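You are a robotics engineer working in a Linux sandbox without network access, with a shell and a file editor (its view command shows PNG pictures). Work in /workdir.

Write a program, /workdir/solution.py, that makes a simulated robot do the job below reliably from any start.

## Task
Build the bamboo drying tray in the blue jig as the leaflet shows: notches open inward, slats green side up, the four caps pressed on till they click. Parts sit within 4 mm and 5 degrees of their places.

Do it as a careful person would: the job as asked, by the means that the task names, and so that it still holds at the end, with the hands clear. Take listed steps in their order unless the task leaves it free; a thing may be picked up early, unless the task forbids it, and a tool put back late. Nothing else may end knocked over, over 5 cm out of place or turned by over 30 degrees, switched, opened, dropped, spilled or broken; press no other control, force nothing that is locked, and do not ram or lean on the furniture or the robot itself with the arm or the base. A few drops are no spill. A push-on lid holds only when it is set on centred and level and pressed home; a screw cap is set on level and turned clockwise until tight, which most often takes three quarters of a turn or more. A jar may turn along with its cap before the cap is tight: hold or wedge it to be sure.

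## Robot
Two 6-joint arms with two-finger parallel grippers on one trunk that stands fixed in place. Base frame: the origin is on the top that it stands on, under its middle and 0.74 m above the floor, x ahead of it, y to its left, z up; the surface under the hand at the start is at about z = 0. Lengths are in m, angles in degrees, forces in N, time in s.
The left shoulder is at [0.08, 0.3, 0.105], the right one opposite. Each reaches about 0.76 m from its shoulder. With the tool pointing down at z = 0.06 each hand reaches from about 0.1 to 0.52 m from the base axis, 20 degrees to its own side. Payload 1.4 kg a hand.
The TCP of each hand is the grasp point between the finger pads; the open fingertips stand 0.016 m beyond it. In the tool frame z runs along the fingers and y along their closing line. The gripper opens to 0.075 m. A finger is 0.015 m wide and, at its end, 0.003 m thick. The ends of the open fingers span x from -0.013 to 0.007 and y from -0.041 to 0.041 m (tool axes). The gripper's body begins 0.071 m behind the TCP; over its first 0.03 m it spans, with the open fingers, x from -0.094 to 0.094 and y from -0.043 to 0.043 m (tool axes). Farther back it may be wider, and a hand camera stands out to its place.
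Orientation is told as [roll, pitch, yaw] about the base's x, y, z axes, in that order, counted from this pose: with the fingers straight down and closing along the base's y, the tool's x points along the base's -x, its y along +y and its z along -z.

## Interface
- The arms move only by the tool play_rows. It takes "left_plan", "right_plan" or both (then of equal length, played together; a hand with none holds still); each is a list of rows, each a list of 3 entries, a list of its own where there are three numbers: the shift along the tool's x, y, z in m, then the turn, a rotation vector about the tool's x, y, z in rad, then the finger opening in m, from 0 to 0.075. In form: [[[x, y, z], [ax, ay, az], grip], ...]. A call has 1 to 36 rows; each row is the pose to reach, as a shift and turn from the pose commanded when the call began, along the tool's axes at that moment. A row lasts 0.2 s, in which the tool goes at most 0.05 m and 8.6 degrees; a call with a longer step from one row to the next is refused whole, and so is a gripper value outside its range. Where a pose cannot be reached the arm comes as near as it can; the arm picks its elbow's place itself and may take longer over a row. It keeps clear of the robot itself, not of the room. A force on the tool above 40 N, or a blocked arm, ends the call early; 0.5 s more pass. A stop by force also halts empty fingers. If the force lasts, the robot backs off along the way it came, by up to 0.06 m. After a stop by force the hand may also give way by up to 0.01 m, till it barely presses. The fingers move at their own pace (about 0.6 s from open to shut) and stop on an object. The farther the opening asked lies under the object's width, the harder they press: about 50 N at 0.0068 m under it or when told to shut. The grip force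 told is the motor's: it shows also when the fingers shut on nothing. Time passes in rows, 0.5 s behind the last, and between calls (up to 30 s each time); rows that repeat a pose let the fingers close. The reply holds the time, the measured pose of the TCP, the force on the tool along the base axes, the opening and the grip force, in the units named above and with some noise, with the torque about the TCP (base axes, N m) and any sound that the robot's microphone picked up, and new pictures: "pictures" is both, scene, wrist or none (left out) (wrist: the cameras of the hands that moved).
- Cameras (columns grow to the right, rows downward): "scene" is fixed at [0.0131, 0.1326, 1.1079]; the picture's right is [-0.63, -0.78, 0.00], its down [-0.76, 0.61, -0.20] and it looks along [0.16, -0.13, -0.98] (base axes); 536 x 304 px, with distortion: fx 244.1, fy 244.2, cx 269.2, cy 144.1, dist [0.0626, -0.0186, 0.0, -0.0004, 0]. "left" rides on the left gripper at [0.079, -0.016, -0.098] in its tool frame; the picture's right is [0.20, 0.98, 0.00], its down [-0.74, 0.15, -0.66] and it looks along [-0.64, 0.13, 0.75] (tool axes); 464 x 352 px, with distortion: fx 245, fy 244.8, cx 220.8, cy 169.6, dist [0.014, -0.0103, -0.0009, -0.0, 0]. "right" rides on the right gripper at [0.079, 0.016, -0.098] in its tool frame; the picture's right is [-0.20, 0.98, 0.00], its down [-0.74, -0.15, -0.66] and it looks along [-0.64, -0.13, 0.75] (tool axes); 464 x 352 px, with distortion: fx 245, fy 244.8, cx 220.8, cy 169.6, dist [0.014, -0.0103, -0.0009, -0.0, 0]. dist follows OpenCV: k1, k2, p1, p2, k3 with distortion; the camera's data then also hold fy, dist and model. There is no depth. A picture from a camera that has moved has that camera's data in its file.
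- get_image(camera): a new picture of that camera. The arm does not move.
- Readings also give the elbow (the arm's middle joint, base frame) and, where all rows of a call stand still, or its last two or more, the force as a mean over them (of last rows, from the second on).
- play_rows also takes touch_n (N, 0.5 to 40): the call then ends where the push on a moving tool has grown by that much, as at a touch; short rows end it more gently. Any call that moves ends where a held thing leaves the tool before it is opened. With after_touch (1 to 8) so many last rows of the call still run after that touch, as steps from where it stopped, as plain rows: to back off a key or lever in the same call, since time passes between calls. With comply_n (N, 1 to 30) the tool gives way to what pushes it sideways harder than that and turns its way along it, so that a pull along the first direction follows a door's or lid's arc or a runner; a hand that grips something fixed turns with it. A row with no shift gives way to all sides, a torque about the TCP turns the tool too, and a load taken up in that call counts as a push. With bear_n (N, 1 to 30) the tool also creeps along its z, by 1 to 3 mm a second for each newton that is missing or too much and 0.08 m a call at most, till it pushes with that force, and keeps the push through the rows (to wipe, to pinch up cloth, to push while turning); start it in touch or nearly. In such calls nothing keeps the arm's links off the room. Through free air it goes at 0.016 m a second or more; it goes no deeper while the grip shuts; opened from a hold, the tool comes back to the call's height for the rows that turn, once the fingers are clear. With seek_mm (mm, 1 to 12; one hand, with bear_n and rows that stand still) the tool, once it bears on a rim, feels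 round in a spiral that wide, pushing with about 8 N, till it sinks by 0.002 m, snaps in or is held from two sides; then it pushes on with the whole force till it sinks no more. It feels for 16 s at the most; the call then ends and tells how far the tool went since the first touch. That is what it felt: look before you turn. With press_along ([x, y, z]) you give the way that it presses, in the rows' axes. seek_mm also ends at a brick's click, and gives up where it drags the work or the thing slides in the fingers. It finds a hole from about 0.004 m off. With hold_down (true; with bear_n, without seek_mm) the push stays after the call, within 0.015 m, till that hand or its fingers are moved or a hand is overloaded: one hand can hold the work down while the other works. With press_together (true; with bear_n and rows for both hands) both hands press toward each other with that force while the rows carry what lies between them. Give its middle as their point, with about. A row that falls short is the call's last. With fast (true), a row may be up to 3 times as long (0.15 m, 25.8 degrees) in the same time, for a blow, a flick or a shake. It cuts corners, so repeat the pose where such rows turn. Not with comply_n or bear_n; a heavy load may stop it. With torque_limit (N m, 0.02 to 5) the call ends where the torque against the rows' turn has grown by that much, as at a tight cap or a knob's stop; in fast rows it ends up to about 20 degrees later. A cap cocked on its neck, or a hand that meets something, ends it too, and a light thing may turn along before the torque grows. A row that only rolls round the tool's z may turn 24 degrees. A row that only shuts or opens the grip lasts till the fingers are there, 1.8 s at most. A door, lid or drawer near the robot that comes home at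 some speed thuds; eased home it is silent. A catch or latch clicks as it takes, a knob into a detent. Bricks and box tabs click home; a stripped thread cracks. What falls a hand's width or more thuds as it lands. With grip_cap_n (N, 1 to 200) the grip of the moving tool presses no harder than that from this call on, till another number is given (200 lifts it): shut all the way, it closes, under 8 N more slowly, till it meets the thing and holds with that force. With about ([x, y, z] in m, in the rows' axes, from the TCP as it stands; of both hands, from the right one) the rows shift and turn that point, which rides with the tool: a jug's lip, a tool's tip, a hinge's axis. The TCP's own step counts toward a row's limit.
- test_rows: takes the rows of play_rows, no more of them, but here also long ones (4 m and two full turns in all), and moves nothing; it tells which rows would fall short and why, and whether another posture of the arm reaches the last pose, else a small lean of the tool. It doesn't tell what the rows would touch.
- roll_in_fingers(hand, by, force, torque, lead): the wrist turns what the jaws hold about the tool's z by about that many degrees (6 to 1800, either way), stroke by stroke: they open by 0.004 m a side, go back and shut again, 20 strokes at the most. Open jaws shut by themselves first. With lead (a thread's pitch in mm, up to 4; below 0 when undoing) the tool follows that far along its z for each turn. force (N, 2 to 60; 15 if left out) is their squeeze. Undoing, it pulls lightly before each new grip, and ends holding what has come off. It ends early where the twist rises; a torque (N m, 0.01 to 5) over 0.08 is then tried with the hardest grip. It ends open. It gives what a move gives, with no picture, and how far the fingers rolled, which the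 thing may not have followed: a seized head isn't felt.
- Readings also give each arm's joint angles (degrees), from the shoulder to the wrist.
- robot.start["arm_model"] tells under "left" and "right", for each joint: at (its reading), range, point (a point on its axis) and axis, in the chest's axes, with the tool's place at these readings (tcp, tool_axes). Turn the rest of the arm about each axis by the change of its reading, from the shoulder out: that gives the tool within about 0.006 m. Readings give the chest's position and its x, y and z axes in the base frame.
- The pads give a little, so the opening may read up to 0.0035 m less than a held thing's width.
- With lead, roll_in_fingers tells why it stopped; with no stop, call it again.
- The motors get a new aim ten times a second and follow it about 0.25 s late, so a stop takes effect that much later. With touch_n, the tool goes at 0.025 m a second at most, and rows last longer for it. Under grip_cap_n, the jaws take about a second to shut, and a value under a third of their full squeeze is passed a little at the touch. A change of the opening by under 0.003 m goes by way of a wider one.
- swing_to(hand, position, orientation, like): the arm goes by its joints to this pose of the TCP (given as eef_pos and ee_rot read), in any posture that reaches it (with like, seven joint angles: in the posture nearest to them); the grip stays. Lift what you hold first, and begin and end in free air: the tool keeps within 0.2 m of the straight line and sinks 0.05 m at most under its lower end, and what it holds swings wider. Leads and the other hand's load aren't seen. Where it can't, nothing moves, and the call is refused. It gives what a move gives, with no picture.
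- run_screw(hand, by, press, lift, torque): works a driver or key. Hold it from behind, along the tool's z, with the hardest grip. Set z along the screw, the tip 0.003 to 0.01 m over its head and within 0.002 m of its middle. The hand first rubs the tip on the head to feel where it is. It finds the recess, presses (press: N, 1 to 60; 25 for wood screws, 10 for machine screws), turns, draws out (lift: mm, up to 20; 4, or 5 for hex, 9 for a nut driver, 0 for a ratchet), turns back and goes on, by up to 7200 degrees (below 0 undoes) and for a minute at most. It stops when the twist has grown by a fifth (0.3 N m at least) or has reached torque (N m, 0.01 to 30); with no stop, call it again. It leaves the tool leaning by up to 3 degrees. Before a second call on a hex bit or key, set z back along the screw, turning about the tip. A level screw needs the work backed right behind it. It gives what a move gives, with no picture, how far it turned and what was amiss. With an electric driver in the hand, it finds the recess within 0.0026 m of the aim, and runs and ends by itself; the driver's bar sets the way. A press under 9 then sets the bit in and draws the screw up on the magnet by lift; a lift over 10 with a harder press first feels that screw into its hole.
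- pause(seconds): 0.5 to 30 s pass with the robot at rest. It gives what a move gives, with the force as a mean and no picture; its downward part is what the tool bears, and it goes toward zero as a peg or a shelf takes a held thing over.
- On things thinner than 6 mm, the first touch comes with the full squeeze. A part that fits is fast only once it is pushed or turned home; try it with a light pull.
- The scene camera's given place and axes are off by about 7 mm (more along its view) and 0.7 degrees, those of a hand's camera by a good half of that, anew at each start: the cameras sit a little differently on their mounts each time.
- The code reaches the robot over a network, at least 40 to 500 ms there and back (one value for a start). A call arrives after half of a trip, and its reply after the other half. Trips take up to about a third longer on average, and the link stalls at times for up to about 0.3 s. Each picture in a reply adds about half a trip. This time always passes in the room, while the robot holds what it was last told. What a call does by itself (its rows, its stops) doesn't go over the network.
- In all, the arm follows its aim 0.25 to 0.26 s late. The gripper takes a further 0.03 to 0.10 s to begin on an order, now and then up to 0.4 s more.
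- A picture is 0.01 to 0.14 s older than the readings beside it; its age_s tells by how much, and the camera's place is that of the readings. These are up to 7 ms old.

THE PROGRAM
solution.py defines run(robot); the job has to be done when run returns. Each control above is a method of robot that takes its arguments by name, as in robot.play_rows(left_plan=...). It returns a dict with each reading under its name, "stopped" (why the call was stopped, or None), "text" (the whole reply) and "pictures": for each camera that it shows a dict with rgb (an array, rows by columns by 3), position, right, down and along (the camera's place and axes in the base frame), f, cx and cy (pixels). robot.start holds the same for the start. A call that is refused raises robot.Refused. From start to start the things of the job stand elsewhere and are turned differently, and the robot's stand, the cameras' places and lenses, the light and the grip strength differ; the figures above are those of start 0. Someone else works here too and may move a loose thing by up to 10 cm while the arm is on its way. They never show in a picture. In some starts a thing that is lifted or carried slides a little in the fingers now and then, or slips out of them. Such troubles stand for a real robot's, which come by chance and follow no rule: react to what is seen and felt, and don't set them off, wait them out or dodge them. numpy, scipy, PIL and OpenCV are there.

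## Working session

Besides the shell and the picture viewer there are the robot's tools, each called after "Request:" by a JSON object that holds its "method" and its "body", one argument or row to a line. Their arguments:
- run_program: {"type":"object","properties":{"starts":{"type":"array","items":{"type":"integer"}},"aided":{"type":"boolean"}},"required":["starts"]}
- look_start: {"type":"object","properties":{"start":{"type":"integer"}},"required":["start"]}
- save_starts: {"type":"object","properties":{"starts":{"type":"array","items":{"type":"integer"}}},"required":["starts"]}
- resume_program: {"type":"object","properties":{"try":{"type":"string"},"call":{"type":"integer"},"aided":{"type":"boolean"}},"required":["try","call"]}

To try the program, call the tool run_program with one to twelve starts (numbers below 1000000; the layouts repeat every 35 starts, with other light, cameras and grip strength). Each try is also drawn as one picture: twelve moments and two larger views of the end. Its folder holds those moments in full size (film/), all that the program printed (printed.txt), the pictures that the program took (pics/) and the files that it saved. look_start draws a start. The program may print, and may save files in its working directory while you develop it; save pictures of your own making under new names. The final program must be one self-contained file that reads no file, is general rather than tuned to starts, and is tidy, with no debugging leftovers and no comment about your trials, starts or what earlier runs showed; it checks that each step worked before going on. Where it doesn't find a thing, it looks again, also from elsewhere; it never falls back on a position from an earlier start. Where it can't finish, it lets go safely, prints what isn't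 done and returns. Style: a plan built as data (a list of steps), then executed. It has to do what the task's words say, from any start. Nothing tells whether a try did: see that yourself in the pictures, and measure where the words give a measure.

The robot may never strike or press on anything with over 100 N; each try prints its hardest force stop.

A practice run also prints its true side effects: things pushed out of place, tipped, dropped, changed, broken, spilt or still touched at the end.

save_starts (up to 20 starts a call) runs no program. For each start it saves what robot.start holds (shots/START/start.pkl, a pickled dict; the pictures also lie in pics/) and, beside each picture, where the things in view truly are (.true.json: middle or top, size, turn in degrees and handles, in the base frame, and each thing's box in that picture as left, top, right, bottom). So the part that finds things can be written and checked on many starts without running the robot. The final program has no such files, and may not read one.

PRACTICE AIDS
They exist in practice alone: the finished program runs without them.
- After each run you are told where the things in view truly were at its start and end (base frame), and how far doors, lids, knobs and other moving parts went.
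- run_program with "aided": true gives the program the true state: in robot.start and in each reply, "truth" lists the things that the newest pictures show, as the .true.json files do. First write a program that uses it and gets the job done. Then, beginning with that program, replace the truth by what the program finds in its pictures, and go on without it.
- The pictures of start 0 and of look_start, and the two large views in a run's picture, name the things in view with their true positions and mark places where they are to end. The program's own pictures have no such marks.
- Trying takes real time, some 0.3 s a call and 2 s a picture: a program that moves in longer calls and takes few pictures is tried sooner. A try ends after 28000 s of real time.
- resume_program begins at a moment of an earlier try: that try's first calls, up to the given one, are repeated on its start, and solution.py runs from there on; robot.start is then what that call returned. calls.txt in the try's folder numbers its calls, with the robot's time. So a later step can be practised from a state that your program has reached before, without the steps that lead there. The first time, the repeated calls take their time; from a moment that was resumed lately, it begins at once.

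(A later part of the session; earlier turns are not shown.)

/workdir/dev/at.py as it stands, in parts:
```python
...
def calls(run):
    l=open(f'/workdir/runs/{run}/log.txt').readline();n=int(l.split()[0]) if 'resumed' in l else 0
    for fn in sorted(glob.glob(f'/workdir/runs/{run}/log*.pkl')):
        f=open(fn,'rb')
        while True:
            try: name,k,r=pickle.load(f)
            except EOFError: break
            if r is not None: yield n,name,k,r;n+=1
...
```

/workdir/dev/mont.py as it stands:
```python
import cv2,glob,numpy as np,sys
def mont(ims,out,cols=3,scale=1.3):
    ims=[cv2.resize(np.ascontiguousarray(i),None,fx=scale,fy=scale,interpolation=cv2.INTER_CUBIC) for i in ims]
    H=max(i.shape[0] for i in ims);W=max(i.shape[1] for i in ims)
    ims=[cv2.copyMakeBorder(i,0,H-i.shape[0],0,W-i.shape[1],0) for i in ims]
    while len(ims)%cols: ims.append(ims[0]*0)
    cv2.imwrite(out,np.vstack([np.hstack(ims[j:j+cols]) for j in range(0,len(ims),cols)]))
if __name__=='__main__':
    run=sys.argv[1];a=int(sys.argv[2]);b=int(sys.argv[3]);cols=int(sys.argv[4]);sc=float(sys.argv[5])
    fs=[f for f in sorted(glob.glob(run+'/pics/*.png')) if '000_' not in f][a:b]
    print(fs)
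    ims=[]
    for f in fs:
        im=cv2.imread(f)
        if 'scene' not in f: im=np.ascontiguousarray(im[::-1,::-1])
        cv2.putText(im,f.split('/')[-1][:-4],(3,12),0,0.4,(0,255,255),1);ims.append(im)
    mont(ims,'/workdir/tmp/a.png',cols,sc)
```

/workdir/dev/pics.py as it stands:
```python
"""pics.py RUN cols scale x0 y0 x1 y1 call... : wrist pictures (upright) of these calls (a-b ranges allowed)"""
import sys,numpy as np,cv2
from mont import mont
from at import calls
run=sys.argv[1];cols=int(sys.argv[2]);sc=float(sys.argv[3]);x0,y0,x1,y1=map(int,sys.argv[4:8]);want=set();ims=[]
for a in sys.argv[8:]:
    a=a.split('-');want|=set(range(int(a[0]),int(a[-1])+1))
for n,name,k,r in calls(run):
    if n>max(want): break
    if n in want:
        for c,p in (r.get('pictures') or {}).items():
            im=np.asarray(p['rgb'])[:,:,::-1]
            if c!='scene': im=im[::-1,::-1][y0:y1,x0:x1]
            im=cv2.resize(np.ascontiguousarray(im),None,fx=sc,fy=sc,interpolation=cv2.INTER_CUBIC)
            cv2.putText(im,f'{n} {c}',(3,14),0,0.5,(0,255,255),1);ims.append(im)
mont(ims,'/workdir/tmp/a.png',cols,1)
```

View /workdir/tmp/a.png

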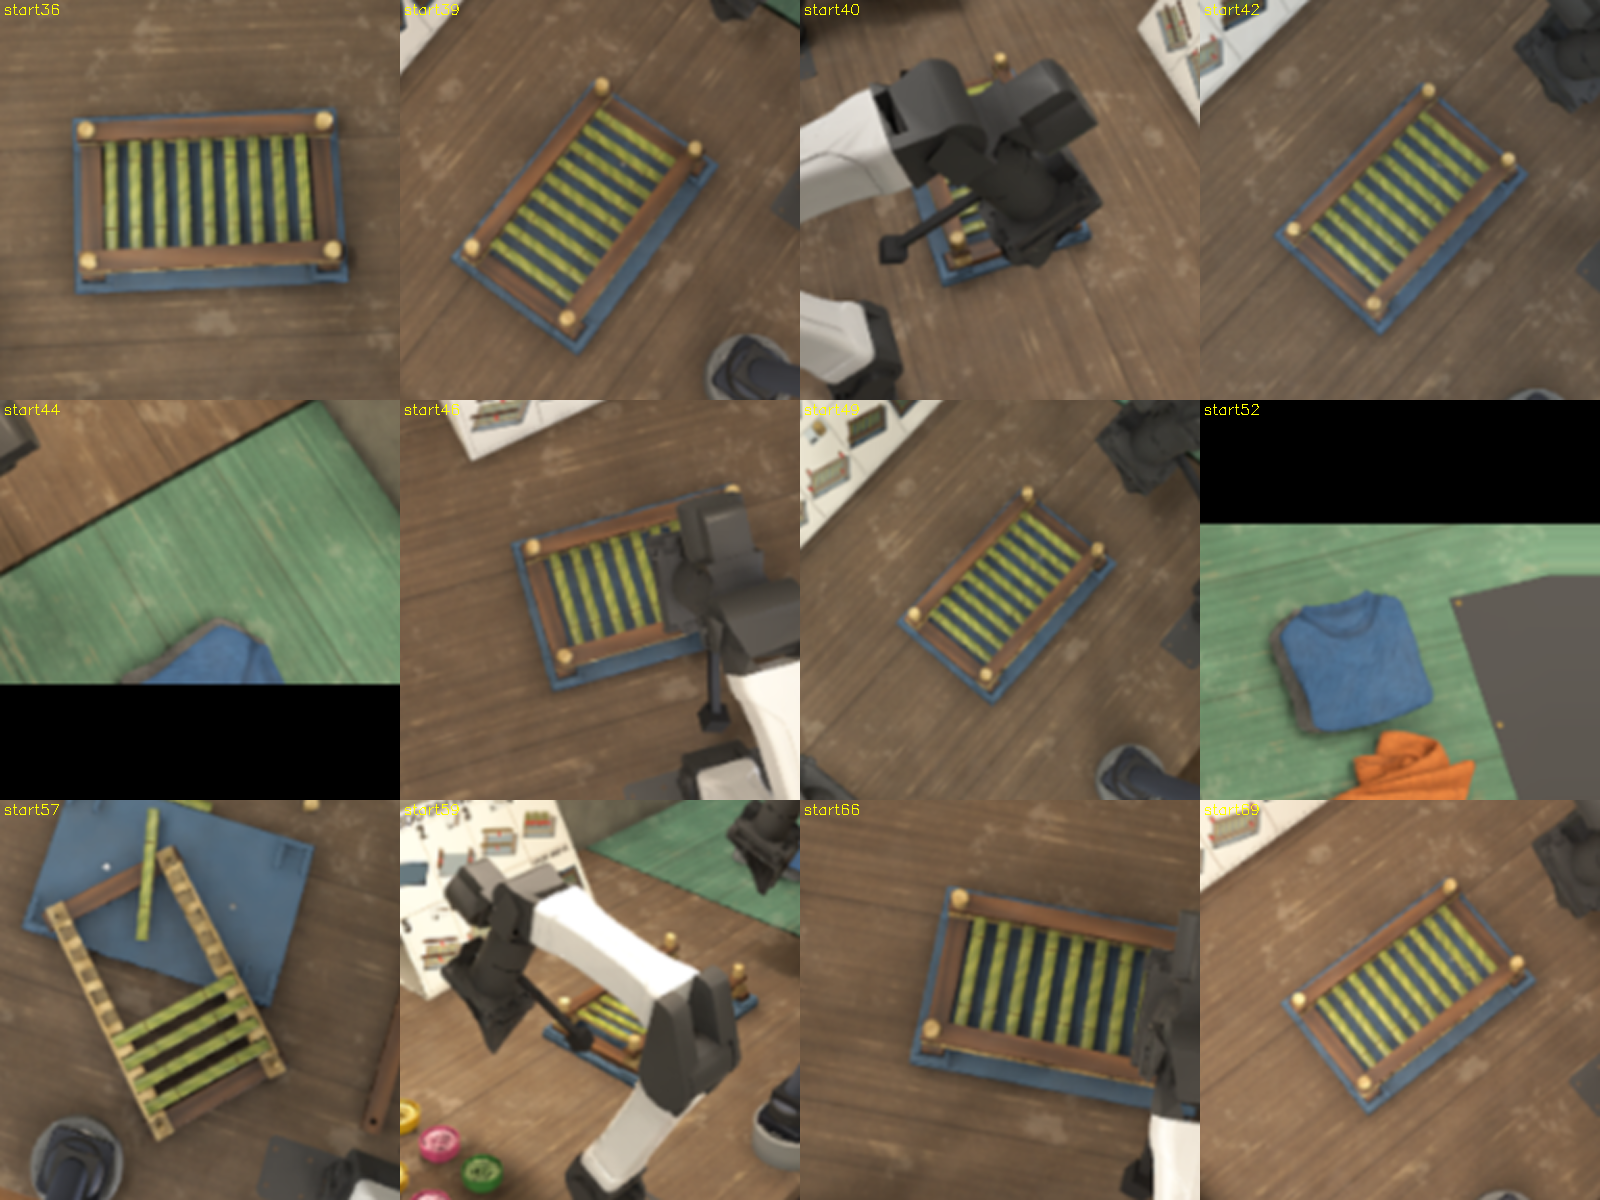

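```bash
cd /workdir; for s in 42 52; do echo == $s; n=$(grep -m1 "passed its limit" runs/019_start$s/log.txt | awk '{print $1}'); awk -v n=$n '$1>=n-9 && $1<=n+6' runs/019_start$s/log.txt | grep -v -E "  try |trial" | cut -c1-260; done
```

```text
== 42
 272   1259  1688|    settle [-0.06  0.53  0.12 -0.15  0.12 -0.04] [-0.  -0.2 -3.5]
 272   1259  1688|    look 0.86 [0.9] took 0 134
 272   1259  1688|   result True [[1.3, 0.1, 0.0], [1.3, 0.4, 0.0]]
 274   1266  1699|    look 0.87 [0.87] took 0 476
 274   1266  1699|   result True [[1.0, 0.2, 0.0], [1.0, -0.1, 0.0]]
 274   1266  1699| STEP 14 fit the slat at x = +0.000, y = +0.081 of the jig
 274   1266  1700| fit the slat at x = +0.000, y = +0.081 of the jig: fit left cost 4.2 form 0 tilt 28 at -0.026 opening 0.043 from [ 0.301  0.372 -0.   ]
 276   1279  1717|    look 0.92 [0.91] took 0 301
 277   1284  1725|    settle [-0.02  0.19 -0.03 -0.02  0.03 -0.04] [ 0.2 -0.2 -1.2]
 277   1284  1725|    look 0.90 [0.9] took 0 290
 278   1288  1731|    settle [ 0.06 -0.8   0.3  -0.01 -0.14  0.15] [0.1 0.3 6. ]
 278   1288  1731|   at grasp [ 0.1  0.3  6.  -0.1 -0.5 -0.1]
 279   1291  1736|    settle [ 0.03 -1.02  0.29 -0.23 -0.17  0.13] [ 1.2 -0.3  8.1]
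 279   1291  1736|   at grasp again [ 1.2 -0.3  2.2 -0.2 -0.9 -0.2]
 280   1293  1738|    STOP stopped in row 1 (left hand): the force on the tool passed its limit at 40 N (the readings are from after the stop); the commanded pose is now the measured one  : [[1.0, 0.0, 0.0], [0.0, 1.0, 0.0], [0.0, 0.0, 1.0]]
 281   1294  1739| PRINT While trying to fit the slat at x = +0.000, y = +0.081 of the jig: the left arm was stopped: stopped in row 1 (left hand): the force on the tool passed its limit at 40 N (the readings are from after the stop); the commanded pose is now
 281   1294  1739| fit the slat at x = +0.000, y = +0.081 of the jig: fit left cost 4.4 form 0 tilt 42 at -0.046 opening 0.026 from [ 0.302  0.372 -0.   ]
 282   1300  1749|    look 0.88 [0.87] took 0 210
 282   1300  1749| PRINT While trying to fit the slat at x = +0.000, y = +0.081 of the jig: the slat lies otherwise than it did
 282   1300  1749| fit the slat at x = +0.000, y = +0.081 of the jig: fit left cost 2.7 form 0 tilt 36 at -0.045 opening 0.026 from [ 0.304  0.369 -0.   ]
 283   1305  1756|    look 0.93 [0.92] took 0 225
 284   1310  1765|    settle [ 0.02 -0.38 -0.16  0.11 -0.19 -0.02] [ 0.7 -0.7  4.4]
 284   1310  1765|    look 0.90 [0.89] took 0 186
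 285   1314  1771|    settle [-0.01  0.04 -0.73  0.24  0.1  -0.21] [ 1.7 -0.4  3.6]
 285   1314  1771|   at grasp [ 1.7 -0.4  3.6 -0.1 -0.6  0.2]
 286   1317  1775|    settle [-0.04 -0.34  0.02 -0.07  0.02 -0.03] [ 0.6 -0.5  3.2]
 286   1317  1775|   at grasp again [ 0.6 -0.5 -0.4 -0.1 -0.4 -0. ]
== 52
 296   1344  2046|    look 0.79 [0.71, 0.59] took 0 196
 296   1344  2046|    in hand [-0.1 -0.  -0.   0.2 -0.1  0. ]
 296   1344  2046|   steady None
 297   1349  2053|    settle [-0.02 -0.08 -0.36  0.24  0.06 -0.02] [ 0.2 -0.2  1.8]
 297   1349  2053|    look 0.78 [0.71] took 0 202
 297   1349  2053|    in hand [-0.1 -0.   0.   0.1 -0.1 -0. ]
 297   1349  2053|   miss [[-0.4, -1.2, 2.5], [-0.4, -0.9, 2.1]]
 299   1359  2074|    settle [-0.01 -0.2   0.24 -0.36  0.13  0.24] [1.1 0.6 0.2]
 299   1359  2076|    look 0.77 [0.64, 0.7, 0.62, 0.68, 0.04, 0.38, 0.03, 0.06] took 0 181
 299   1359  2076|    in hand [ 0.   0.  -0.1  0.  -0.  -0. ]
 299   1359  2076|   down -0.3 [[1.2, 0.1, 0.6], [1.2, 0.4, -0.1]]
 301   1365  2084|    settle [-0.08  0.34  0.17  0.21  0.05  0.1 ] [-1.1  1.8 -3.8]
 301   1365  2084|    look 0.83 [0.91] took 0 122
 301   1365  2084|   result True [[1.4, 0.4, 0.0], [1.4, 0.4, 0.0]]
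 303   1372  2092|    look 0.78 [0.9] took 0 494
 303   1372  2092|   result True [[0.3, 0.6, -0.0], [0.3, 0.2, -0.0]]
 303   1372  2092| STEP 14 fit the slat at x = +0.000, y = +0.081 of the jig
 303   1372  2093| fit the slat at x = +0.000, y = +0.081 of the jig: fit left cost 1.4 form 0 tilt 10 at 0.024 opening 0.026 from [-0.238  0.312  0.   ]
 304   1379  2101|    look 0.91 [0.91] took 0 293
 305   1381  2103|    STOP stopped in row 6 (left hand): the force on the tool passed its limit at 44 N (the readings are from after the stop) (hand on the robot's body); the commanded pose is now the measured one  : [[1.0, 0.0, 0.0], [0.0, 1.0, 0.0], [0.0, 0.
 306   1382  2104| PRINT While trying to fit the slat at x = +0.000, y = +0.081 of the jig: the left arm was stopped: stopped in row 6 (left hand): the force on the tool passed its limit at 44 N (the readings are from after the stop) (hand on the robot's body)
 306   1382  2105| fit the slat at x = +0.000, y = +0.081 of the jig: fit right cost 2.9 form 0 tilt 10 at -0.019 opening 0.026 from [-0.1    0.166  0.   ]
 309   1399  2122|    look 0.76 [0.87] took 0 255
 310   1403  2128|    settle [-0.58  0.03  0.14 -0.28 -0.13 -0.25] [ 3.4 -0.9 -1.2]
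 310   1403  2128|    look 0.75 [0.81] took 0 278
 311   1407  2132|    settle [-0.3  -0.31  0.19 -0.21 -0.05 -0.04] [ 1.6 -0.6  0.7]
 311   1407  2132|   at grasp [ 1.6 -0.6  0.7  0.2 -0.1 -0.2]
```

```bash
cd /workdir; cat src/a_geometry.py | sed -n 40,142p
```

```text
HALF_TURN = flat(0, 0, np.pi)


def inverse(T):
    return pose(-T[:3, :3].T @ T[:3, 3], T[:3, :3].T)


def apply(T, points):
    return np.asarray(points) @ np.swapaxes(T[..., :3, :3], -1, -2) + T[..., None, :3, 3]


def nudged(T, step):
    """The pose shifted by step[:3] and turned about its own origin by step[3:]."""
    return pose(T[:3, 3] + step[:3], turn(step[3:]) @ T[:3, :3])


def step_to(A, B):
    return np.r_[B[:3, 3] - A[:3, 3], Rotation.from_matrix(B[:3, :3] @ A[:3, :3].T).as_rotvec()]


def raised(T, height):
    return pose((0, 0, height)) @ T


def about(point, vector):
    """A turn about this point."""
    return pose(point, turn(vector)) @ pose(-np.asarray(point))


def yaw_of(T):
    return np.arctan2(T[1, 0], T[0, 0])


def levelled(T, z):
    return flat(T[0, 3], T[1, 3], yaw_of(T), z)


def twists(origin, axes=np.eye(3)):
    """Columns: the twists, about the world's origin, of shifts along and turns about these axes."""
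    return np.block([[axes, np.cross(origin, axes.T).T], [np.zeros((3, 3)), axes]])


def spread(*deviations):
    return np.diag(np.hstack(deviations) ** 2)


# ---------------------------------------------------------------- the arm's kinematics (base frame)

SHOULDER = {"left": np.array([0.06, 0.3, 0.105]), "right": np.array([0.06, -0.3, 0.105])}
OFFSET, UPPER_ARM, FOREARM, WRIST, BEND = 0.02, 0.2641, 0.2522, 0.0739, 13.75 * DEG
TCP_FROM_WRIST = np.array([0.0439, 0.0, 0.1663])
TRUNK = np.array([[0, 0, 0], [0, 0, 0.08], [-0.15, 0, 0.7]])
LIMITS = np.array([[-148, 148], [-88, 118], [2, 175], [-88, 88], [-88, 88], [-118, 118]]) * DEG


def forward(side, q):
    """The tool's pose at these joint angles, with a point on and the direction of each joint's axis."""
    out, across = np.array([np.cos(q[0]), np.sin(q[0]), 0]), np.array([-np.sin(q[0]), np.cos(q[0]), 0])
    upper, fore, link, x0 = (out * np.sin(a) + UP * np.cos(a) for a in
                             (q[1], q[1] + q[2] - BEND, q[1:4].sum(), q[1:4].sum() + np.pi / 2))
    points = np.cumsum([SHOULDER[side], OFFSET * out, UPPER_ARM * upper, FOREARM * fore, WRIST * link, 0 * UP], 0)
    z = link * np.cos(q[4]) + across * np.sin(q[4])
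    y0 = across * np.cos(q[4]) - link * np.sin(q[4])
    axes = np.array([x0 * np.cos(q[5]) + y0 * np.sin(q[5]), y0 * np.cos(q[5]) - x0 * np.sin(q[5]), z]).T
    return pose(points[5] + axes @ TCP_FROM_WRIST, axes), points, np.array([UP, across, across, across, -x0, z])


def joints_for(side, T):
    """Joint angles for tool poses, and how far the elbow stays bent (below zero: out of reach)."""
    x, z = T[..., :3, 0], T[..., :3, 2]
    wrist = T[..., :3, 3] - T[..., :3, :3] @ TCP_FROM_WRIST - SHOULDER[side]
    swing = np.arctan2(wrist[..., 1], wrist[..., 0])
    c, s = np.cos(swing), np.sin(swing)
    pitch = np.arctan2(c * z[..., 0] + s * z[..., 1], z[..., 2]) % (2 * np.pi)
    r = np.hypot(wrist[..., 0], wrist[..., 1]) - OFFSET - WRIST * np.sin(pitch)
    h = wrist[..., 2] - WRIST * np.cos(pitch)
    k = (r * r + h * h - UPPER_ARM ** 2 - FOREARM ** 2) / (2 * UPPER_ARM * FOREARM)
    elbow = np.arccos(np.clip(k, -1, 1))
    lift = np.arctan2(r, h) - np.arctan2(FOREARM * np.sin(elbow), UPPER_ARM + FOREARM * np.cos(elbow))
    x0 = np.stack([c * np.cos(pitch), s * np.cos(pitch), -np.sin(pitch)], -1)
    lean = np.arcsin(np.clip(c * z[..., 1] - s * z[..., 0], -1, 1))
    roll = np.arctan2((np.cross(x0, x) * z).sum(-1), (x0 * x).sum(-1))
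    q = np.stack([swing, lift, elbow + BEND, pitch - lift - elbow - BEND, lean, roll], -1)
    return q, np.where(k < 1, elbow, 1 - k)


def body_gap(side, q, T):
    """The room to spare between arm and trunk, hand and upper arm, and hand and the other arm when parked."""
    foot, out = SHOULDER[side], np.stack([np.cos(q[..., 0]), np.sin(q[..., 0]), 0 * q[..., 0]], -1)
    reach = OFFSET + UPPER_ARM * np.sin(q[..., 1]) + FOREARM * np.sin(q[..., 1] + q[..., 2] - BEND)
    reach = reach + WRIST * np.maximum(np.sin(q[..., 1:4].sum(-1)), 0)
    nearest = foot + np.minimum(np.maximum(-out @ foot, 0), reach)[..., None] * out
    gaps = [np.linalg.norm(nearest[..., :2], axis=-1) - 0.11]
    upper = out * np.sin(q[..., 1:2]) + UP * np.cos(q[..., 1:2])
    camera, palm = np.moveaxis(apply(T, [[0.079, 0, -0.098], [-0.02, 0, -0.09]]), -2, 0)
    for point, least, berth in ((camera, 0.082, 0.095), (palm, 0.105, 0.145)):
        gaps.append(np.hypot(np.maximum(point[..., 0] - 0.27, 0), point[..., 1] + foot[1]) - berth)
        point = np.maximum(point - foot - OFFSET * out, [-9, -9, 0])
        along = np.maximum((point * upper).sum(-1, keepdims=True), 0)
        gaps.append(np.linalg.norm(point - along * upper, axis=-1) - least)
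    return np.minimum.reduce(gaps)
```

```bash
cd /workdir/dev; cat > k2.py <<'E'
import sys
from at import calls
import numpy as np
run,a,b=sys.argv[1],int(sys.argv[2]),int(sys.argv[3])
for n,name,k,r in calls(run):
    if n>b: break
    if n<a or name=='get_image': continue
    s='left' if 'left_plan' in k or k.get('hand')=='left' else 'right'
    print(n,name[:5],s[0],len(k.get(s+'_plan',[])),r[s+'_eef_pos'],r[s+'_ee_rot'],r[s+'_joint angles'],'F',r[s+'_wrist_force'],r[s+'_gripper_width'],r.get('heard') or '',r['text'].split('time_s')[0][:230].strip())
E
python3 k2.py 019_start42 277 282; echo; python3 k2.py 019_start52 303 307; grep -h "STOP out of reach" ../runs/019_start*/log.txt | cut -c1-300; grep -l "STOP out of reach" ../runs/019_start*/log.txt; awk '$1>=316 && $1<=345' ../runs/019_start52/log.txt | grep -v -E "  try |trial" | cut -c1-200
```

```text
277 play_ l 20 [0.6187, 0.2465, 0.0289] [-2.2, -27.5, 30.4] [7.3, 58.9, 0.0, 39.6, 57.8, 104.6, 34.1] F [-1.1, 0.0, -1.0] 0.043  
278 play_ l 15 [0.6189, 0.2472, 0.0241] [-2.7, -27.9, 30.4] [7.2, 57.8, 0.0, 42.9, 54.9, 104.4, 33.8] F [-6.8, 1.4, -1.3] 0.043  
279 play_ l 10 [0.62, 0.2466, 0.0203] [-3.0, -28.2, 30.5] [7.2, 57.4, 0.0, 44.7, 53.2, 104.4, 33.9] F [0.5, -0.2, 0.6] 0.043  
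280 play_ l 4 [0.6236, 0.2469, 0.0293] [-3.9, -29.2, 31.3] [7.2, 56.8, 0.0, 44.1, 53.1, 104.5, 34.1] F [2.7, 0.0, 1.2] 0.0  
281 swing l 0 [0.6238, 0.2465, 0.0325] [-3.9, -29.3, 31.2] [7.2, 57.1, 0.0, 42.9, 54.1, 104.5, 34.1] F [-4.3, 0.3, -2.0] 0.0  
282 play_ l 27 [0.6002, 0.2281, 0.0571] [-2.3, -39.7, 61.1] [14.8, 61.8, 0.0, 29.5, 74.7, 127.5, 70.3] F [3.5, -0.6, 0.6] 0.0507  

303 play_ l 23 [0.2822, -0.1455, 0.124] [5.0, -23.9, -101.1] [62.9, 41.3, 0.0, 49.0, 67.4, 79.6, -35.0] F [-0.5, -1.1, 0.8] 0.0001  
304 play_ l 28 [0.0459, 0.1475, 0.0753] [3.9, -13.0, -150.8] [99.6, -31.8, 0.0, 137.8, 62.7, 82.4, -50.0] F [1.3, -2.1, 15.8] 0.0497  
305 play_ l 20 [0.0382, 0.1689, 0.0735] [-1.4, -13.2, -149.5] [99.9, -32.8, 0.0, 138.4, 66.8, 79.0, -49.0] F [-0.7, 1.4, 6.8] 0.0258  
306 swing l 0 [0.0372, 0.1689, 0.0744] [-1.3, -13.5, -149.6] [100.1, -33.0, 0.0, 138.3, 66.8, 78.9, -48.9] F [0.8, 0.1, 1.5] 0.026  
307 play_ l 32 [0.2597, 0.2989, 0.2091] [-0.1, -24.8, -0.5] [0.2, -25.1, 0.0, 105.1, 75.2, 89.7, -0.3] F [-0.7, -0.6, -2.1] 0.026  
 266   1173  1518|    STOP out of reach  : [[1.0, 0.0, 0.0], [0.0, 1.0, 0.0], [0.0, 0.0, 1.0]]
 417   1781  2835|    STOP out of reach  : [[1.0, 0.0, 0.0], [0.0, 1.0, 0.0], [0.0, 0.0, 1.0]]
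 393   1646  2654|    STOP out of reach  : [[1.0, 0.0, 0.0], [0.0, 1.0, 0.0], [0.0, 0.0, 1.0]]
 326   1463  2223|    STOP out of reach  : [[1.0, 0.0, 0.0], [0.0, 1.0, 0.0], [0.0, 0.0, 1.0]]
 330   1476  2241|    STOP out of reach  : [[1.0, 0.0, 0.0], [0.0, 1.0, 0.0], [0.0, 0.0, 1.0]]
../runs/019_start40/log.txt
../runs/019_start49/log.txt
../runs/019_start52/log.txt
 316   1425  2162|    settle [-0.07  0.21 -0.28  0.12 -0.24  0.04] [ 1.7 -0.2 -0.3]
 316   1425  2162|    look 0.81 [0.89] took 0 121
 316   1425  2162|    in hand [ 0.1 -0.   0.   0.  -0.   0. ]
 316   1425  2162|   miss [[1.7, -1.3, -0.0], [1.7, -0.4, -0.5]]
 317   1429  2167|    settle [-0.14  0.15  0.15 -0.26 -0.16 -0.03] [ 1.1 -0.8 -1.5]
 317   1429  2167|   miss [[1.2, -0.9, -1.4], [1.2, -0.6, -1.6]]
 319   1438  2190|    settle [-0.15 -0.2  -0.03 -0.18  0.3  -0.02] [1.1 0.8 1. ]
 319   1438  2190|    look 0.80 [0.92] took 0 95
 319   1438  2190|    in hand [ 0.1 -0.  -0.1  0.  -0.1  0.1]
 319   1438  2190|   down -0.3 [[0.8, 0.1, 1.0], [0.8, 0.6, 0.6]]
 321   1442  2196|    settle [0.01 0.45 0.1  0.24 0.13 0.28] [-1.2 -0.4 -2.8]
 321   1442  2196|    look 0.82 [0.92] took 0 154
 321   1442  2196|   result True [[1.3, -0.5, 0.0], [1.3, 0.4, 0.0]]
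 323   1448  2203|    look 0.75 [0.86] took 0 354
 323   1448  2203|   result True [[0.7, -0.7, 0.0], [0.7, 0.2, 0.0]]
 323   1448  2203| STEP 15 fit the slat at x = +0.000, y = +0.108 of the jig
 323   1448  2203| fit the slat at x = +0.000, y = +0.108 of the jig: fit left cost 3.4 form 0 tilt 0 at 0.040 opening 0.026 from [-0.237  0.311  0.   ]
 325   1462  2220|    look 0.91 [0.91] took 0 307
 326   1463  2223|    STOP out of reach  : [[1.0, 0.0, 0.0], [0.0, 1.0, 0.0], [0.0, 0.0, 1.0]]
 327   1464  2224| PRINT While trying to fit the slat at x = +0.000, y = +0.108 of the jig: the left arm was stopped: out of reach
 327   1464  2224| fit the slat at x = +0.000, y = +0.108 of the jig: fit left cost 3.5 form 0 tilt 15 at -0.038 opening 0.026 from [-0.237  0.312  0.   ]
 329   1474  2238|    look 0.94 [0.93] took 0 321
 330   1476  2241|    STOP out of reach  : [[1.0, 0.0, 0.0], [0.0, 1.0, 0.0], [0.0, 0.0, 1.0]]
 331   1477  2242| PRINT While trying to fit the slat at x = +0.000, y = +0.108 of the jig: the left arm was stopped: out of reach
 331   1477  2243| fit the slat at x = +0.000, y = +0.108 of the jig: fit left cost 3.6 form 0 tilt 10 at -0.019 opening 0.026 from [-0.237  0.312  0.   ]
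 333   1487  2256|    look 0.94 [0.93] took 0 253
 334   1492  2263|    settle [ 0.11 -0.07 -0.26  0.19 -0.02  0.02] [-0.1 -1.1  1.5]
 334   1492  2263|    look 0.89 [0.88] took 0 274
 335   1496  2267|    settle [ 0.18 -0.19 -0.29  0.31  0.04  0.08] [ 0.3 -1.   1.9]
 335   1496  2267|   at grasp [ 0.3 -1.   1.9 -0.2  0.   0.1]
 336   1497  2270|   width 0.0119
 337   1500  2275|    look 0.86 [0.85] took 0 196
 337   1500  2275|    in hand [-0.4 -0.2 -0.8 -0.1  0.3  0. ]
 339   1510  2293|    look 0.86 [0.9] took 0 115
 339   1510  2293|    in hand [-0.2  0.  -0.3  0.   0.4  0. ]
 339   1510  2293|   steady None
 340   1514  2301|    settle [-0.05  0.17  0.   -0.04  0.04 -0.01] [-0.3  0.  -1.6]
 340   1514  2302|    look 0.87 [0.89] took 0 114
 340   1514  2302|    in hand [-0.1 -0.  -0.1  0.   0.1  0. ]
 340   1514  2302|   miss [[-0.0, 0.3, -1.4], [0.0, 0.2, -1.0]]
 342   1524  2329|    settle [ 0.21 -0.05 -0.38  0.35 -0.52  0.06] [ 0.3 -0.1  1.4]
 342   1524  2329|    look 0.84 [0.91] took 0 105
 342   1524  2329|    in hand [-0.2  0.1 -0.3  0.   0.2  0. ]
 342   1524  2329|   down -0.3 [[0.6, 0.3, 1.8], [0.6, -0.2, 3.5]]
 344   1528  2334|    settle [ 0.05  0.06  0.66 -0.3   0.18  0.07] [-0.1  1.8 -3.8]
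 344   1528  2334|    look 0.82 [0.72] took 0 231
 344   1528  2334|   result True [[1.5, 0.4, 0.0], [1.5, 0.6, 0.0]]
```

```bash
cd /workdir/dev; python3 k2.py 019_start52 325 335; python3 - <<'E'
from at import calls
for run,ns in (('019_start52',(305,326,330)),('019_start40',(266,417)),('019_start49',(393,))):
  for n,name,k,r in calls(run):
    if n>max(ns): break
    if n in ns: print(run,n,len(k['left_plan']),r['left_eef_pos'],r['left_ee_rot'],r['left_joint angles'],r['right_eef_pos'],r['right_joint angles'],[l for l in r['text'].splitlines() if 'reach' in l or 'body' in l])
E
python3 pics.py 019_start52 3 0.9 0 0 464 352 304 325 329 333 334 337
```

```text
325 play_ l 33 [0.0574, 0.1535, 0.0741] [3.6, -3.0, -151.1] [104.0, -26.6, 0.0, 136.1, 65.8, 90.3, -47.0] F [0.3, -2.4, 13.6] 0.0499  
326 play_ l 20 [0.0541, 0.1653, 0.0699] [1.1, -2.9, -150.6] [104.4, -27.1, 0.0, 137.2, 67.0, 88.7, -46.1] F [-6.3, 0.0, 28.8] 0.0263  
327 swing l 0 [0.0526, 0.1637, 0.0738] [1.4, -3.7, -150.5] [104.4, -27.5, 0.0, 136.5, 67.4, 88.3, -46.0] F [-2.4, -2.0, 6.1] 0.0258  
328 play_ l 36 [0.0021, 0.1185, 0.1111] [-4.8, 15.4, 24.7] [83.6, -34.8, 0.0, 136.2, 69.0, 77.0, 110.1] F [2.2, -2.0, 2.2] 0.0495  
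329 play_ l 8 [-0.0019, 0.1186, 0.068] [-5.0, 16.3, 27.7] [85.6, -36.6, 0.0, 147.2, 58.2, 77.1, 115.3] F [-0.4, 0.3, 1.0] 0.0495  
330 play_ l 20 [-0.0043, 0.1182, 0.0436] [-4.9, 16.5, 27.7] [86.4, -35.2, 0.0, 152.3, 51.4, 77.0, 116.1] F [1.1, 1.9, 1.6] 0.0257  
331 swing l 0 [-0.0041, 0.1181, 0.0436] [-4.9, 16.5, 27.7] [86.3, -35.1, 0.0, 152.3, 51.4, 77.0, 116.0] F [0.7, 1.0, 0.3] 0.0257  
332 play_ l 36 [0.007, 0.1233, 0.1111] [3.6, -12.7, -144.8] [110.5, -23.3, 0.0, 125.4, 65.4, 85.9, -33.4] F [-1.5, -2.0, 0.0] 0.0499  
333 play_ l 8 [0.0067, 0.1235, 0.0668] [4.0, -13.1, -151.6] [110.6, -23.5, 0.0, 135.6, 55.3, 84.5, -39.9] F [0.0, 0.9, 1.5] 0.0499  
334 play_ l 20 [0.0051, 0.1241, 0.0366] [3.5, -13.4, -151.6] [110.6, -21.8, 0.0, 141.6, 47.7, 83.9, -40.0] F [0.0, -1.0, 0.9] 0.0256  
335 play_ l 14 [0.0051, 0.124, 0.0252] [3.6, -13.4, -151.7] [110.7, -20.9, 0.0, 143.8, 44.5, 84.0, -39.9] F [0.0, -0.9, 1.5] 0.0256  
019_start52 305 20 [0.0382, 0.1689, 0.0735] [-1.4, -13.2, -149.5] [99.9, -32.8, 0.0, 138.4, 66.8, 79.0, -49.0] [0.2617, -0.3012, 0.2097] [-0.2, -25.1, 0.0, 105.1, 74.7, 90.2, 0.1] ["stopped in row 6 (left hand): the force on the tool passed its limit at 44 N (the readings are from after the stop) (hand on the robot's body); the commanded pose is now the measured one"]
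019_start52 326 20 [0.0541, 0.1653, 0.0699] [1.1, -2.9, -150.6] [104.4, -27.1, 0.0, 137.2, 67.0, 88.7, -46.1] [0.2616, -0.2989, 0.2101] [0.4, -25.0, 0.0, 105.0, 74.8, 90.2, 0.6] ["left hand out of reach, approached as far as the arm can: row 3 (row 3: the arm would meet the robot's body; short by 0.003 m and 1.0 degrees)"]
019_start52 330 20 [-0.0043, 0.1182, 0.0436] [-4.9, 16.5, 27.7] [86.4, -35.2, 0.0, 152.3, 51.4, 77.0, 116.1] [0.2613, -0.2988, 0.21] [0.4, -25.1, 0.0, 105.0, 74.9, 90.2, 0.6] ["left hand out of reach, approached as far as the arm can: row 6 (row 6: the arm would meet the robot's body; short by 0.003 m and 1.0 degrees)"]
019_start40 266 15 [0.0909, 0.0763, 0.0346] [0.7, -37.4, -104.4] [74.1, -31.0, 0.0, 152.4, 24.8, 72.8, -24.8] [0.262, -0.3006, 0.2097] [0.0, -25.1, 0.0, 105.1, 74.6, 90.2, 0.0] ["left hand out of reach, approached as far as the arm can: row 4 (row 4: the arm would meet the robot's body; short by 0.003 m and 1.0 degrees)"]
019_start40 417 29 [0.3595, 0.1805, 0.1695] [-1.0, -32.1, -2.9] [24.6, -7.5, 0.0, 104.3, 52.6, 100.4, 18.6] [0.3556, 0.0687, 0.1072] [49.8, 38.5, 0.0, 57.0, 65.1, 84.7, -3.7] ['left hand out of reach, approached as far as the arm can: row 11 (row 11: the arm would meet the other arm; short by 0.019 m and 1.0 degrees)']
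019_start49 393 31 [0.3943, 0.146, 0.1649] [-1.9, -33.4, -4.5] [27.2, 1.1, 0.0, 97.7, 49.3, 100.5, 19.1] [0.4062, 0.0387, 0.1017] [44.6, 54.7, 0.0, 28.7, 83.4, 92.0, 4.6] ['left hand out of reach, approached as far as the arm can: row 11 (row 11: the arm would meet the other arm; short by 0.007 m and 0.0 degrees)']
```

View /workdir/tmp/a.png

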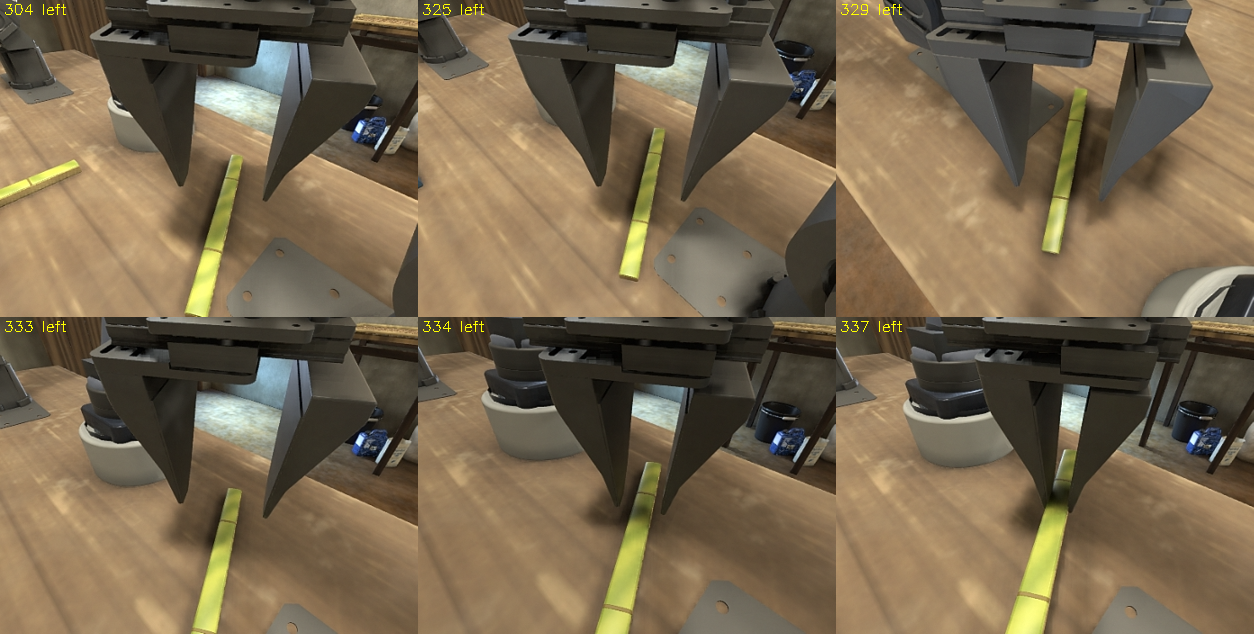

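```bash
cd /workdir/dev; python3 - <<'E'
from at import calls
import numpy as np
from scipy.spatial.transform import Rotation as Ro
for n,name,k,r in calls('019_start52'):
    if n>327: break
    if n in (304,305,325,326):
        F=np.array(r['left_wrist_force']);M=np.array(r['left_moment']);p=np.array(r['left_eef_pos'])
        A=Ro.from_euler('xyz',r['left_ee_rot'],degrees=True).as_matrix()@np.diag([-1,1,-1.])
        d=np.cross(F,M)/(F@F);u=F/np.linalg.norm(F)
        print(n,F,M,'elbow',r['left_elbow'])
        for t in (.06,.09,.12): print('   ',(p+d+t*u).round(3),(A.T@(d+t*u)).round(3))
E
sed -n 95,151p ../src/b_shapes.py
```

```text
304 [ 1.3 -2.1 15.8] [ 0.67  0.13 -0.02] elbow [0.0801, 0.4165, 0.3291]
    [0.043 0.181 0.141] [-0.001 -0.026 -0.069]
    [0.045 0.177 0.17 ] [-0.008 -0.02  -0.097]
    [0.048 0.173 0.2  ] [-0.014 -0.013 -0.126]
305 [-0.7  1.4  6.8] [0.22 0.1  0.02] elbow [0.0825, 0.421, 0.3285]
    [0.019 0.212 0.124] [-0.007 -0.048 -0.049]
    [0.016 0.218 0.153] [-0.013 -0.056 -0.078]
    [0.013 0.224 0.183] [-0.019 -0.063 -0.106]
325 [ 0.3 -2.4 13.6] [0.5  0.15 0.06] elbow [0.0826, 0.3949, 0.3401]
    [0.047 0.179 0.14 ] [-0.    -0.023 -0.067]
    [0.048 0.173 0.169] [-0.004 -0.016 -0.096]
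    [0.049 0.168 0.199] [-0.007 -0.009 -0.125]
326 [-6.3  0.  28.8] [0.83 0.12 0.08] elbow [0.0846, 0.3974, 0.3415]
    [0.037 0.193 0.128] [-0.004 -0.032 -0.058]
    [0.031 0.193 0.157] [-0.011 -0.034 -0.087]
    [0.024 0.193 0.186] [-0.018 -0.037 -0.116]
    """The corners of a block that stands on the origin."""
    return np.array(list(product((-0.5, 0.5), (-0.5, 0.5), (0, 1)))) * size


class Form:
    """A kind of part lying on one of its faces, about the middle of that face and along x."""

    def __init__(self, kind, solids, roll, pitch, paint, likes):
        axes = turn(np.array([roll, pitch, 0]) * DEG)
        corners = block(SIZE[kind]) @ axes.T
        self.kind, self.paint, self.tipped, self.round = kind, paint, bool(roll or pitch), likes > 2
        self.size = self.length, self.width, self.height = np.ptp(corners, axis=0)
        self.upright = pose(self.size * [-0.5, -0.5, 0] - corners.min(0), axes)
        self.shape = Shape([Solid(apply(self.upright, solid.corners), solid.paint) for solid in solids])
        self.likes = np.array([flat(0, 0, 2 * np.pi * k / likes) for k in range(likes)])
        self.ends = np.array([[-0.5, 0, 0], [0.5, 0, 0]]) * self.length * (not self.round)

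    def corners(self, extra=0.0):
        return block(self.size + [2 * extra, 2 * extra, 0])

    def underside(self, more_length=0.0, more_width=0.0):
        halves = self.length / 2 + more_length, self.width / 2 + more_width
        return np.array(list(product(*(np.linspace(-a, a, int(a / 0.006) + 2) for a in halves), [0])))

    def lying(self, size):
        """The doubt about such a part that lies flat, its ends uncertain by about this much."""
        yaw = size / min(self.length, 0.12) * (not self.round)
        return spread(size, size, 0.05 * MM, 0.02 * DEG, 0.02 * DEG, yaw)

    def doubt_at(self, T, size):
        """The doubt about a part that was found here: off the table it may lie askew."""
        along = T[:3, 0]
        askew = block_diag(spread(0, 0, size / 2), (size / 0.05) ** 2 * np.outer(along, along)
                           + spread(size, size, 0) / max(self.length, 0.05) ** 2)
        return self.lying(size) + askew * (T[2, 3] > MM)


# A finger's sections in the tool frame: z, its span in x, its inner and outer face from the jaw.
FINGER = np.array([[14.9, -5.7, 6.5, -0.3, 2.4], [-12, -29.4, 7, 0.6, 6.9],
                   [-53.2, -66.9, 5.1, 3.4, 25.8], [-63, -80, 5.1, 3.4, 24.5]]) * MM


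def finger_shape(sign, has_plate):
    solids = [Solid([(x, sign * y, s[0]) for s in FINGER[k:k + 2] for x in s[1:3] for y in s[3:]], HAND)
              for k in range(3)]
    if has_plate:
        return Shape(solids + [box((-0.02, 0.005), (-sign * 0.0342, sign * 0.0255), (-0.085, -0.0623), HAND)])
    return Shape(solids + [box((-0.09, 0), (sign * 0.002, sign * 0.0255), (-0.085, -0.0625), HAND)])


FORMS = {kind: [Form(kind, solids, *way) for way in LIES[kind]] for kind, solids in part_solids().items()}
UPRIGHT = {kind: forms[0] for kind, forms in FORMS.items()}
FINGERS = {"left": (finger_shape(1, True), finger_shape(-1, False)),
           "right": (finger_shape(1, False), finger_shape(-1, True))}
PALM = Shape([box((-0.07, 0.002), (-0.042, 0.042), (-0.15, -0.069), HAND)])
```

```bash
cd /workdir/dev; python3 - <<'E'
import cv2,glob
from mont import mont
ims=[]
for s,(x0,y0) in ((57,(0,100)),(69,(0,100)),(59,(0,100)),(42,(0,100))):
    for f in sorted(glob.glob(f'/workdir/runs/019_start{s}/film/*.png'))[1:3]:
        ims.append(cv2.imread(f))
mont(ims[:6],'/workdir/tmp/a.png',2,1.2)
E
```

```text
(no output)
```

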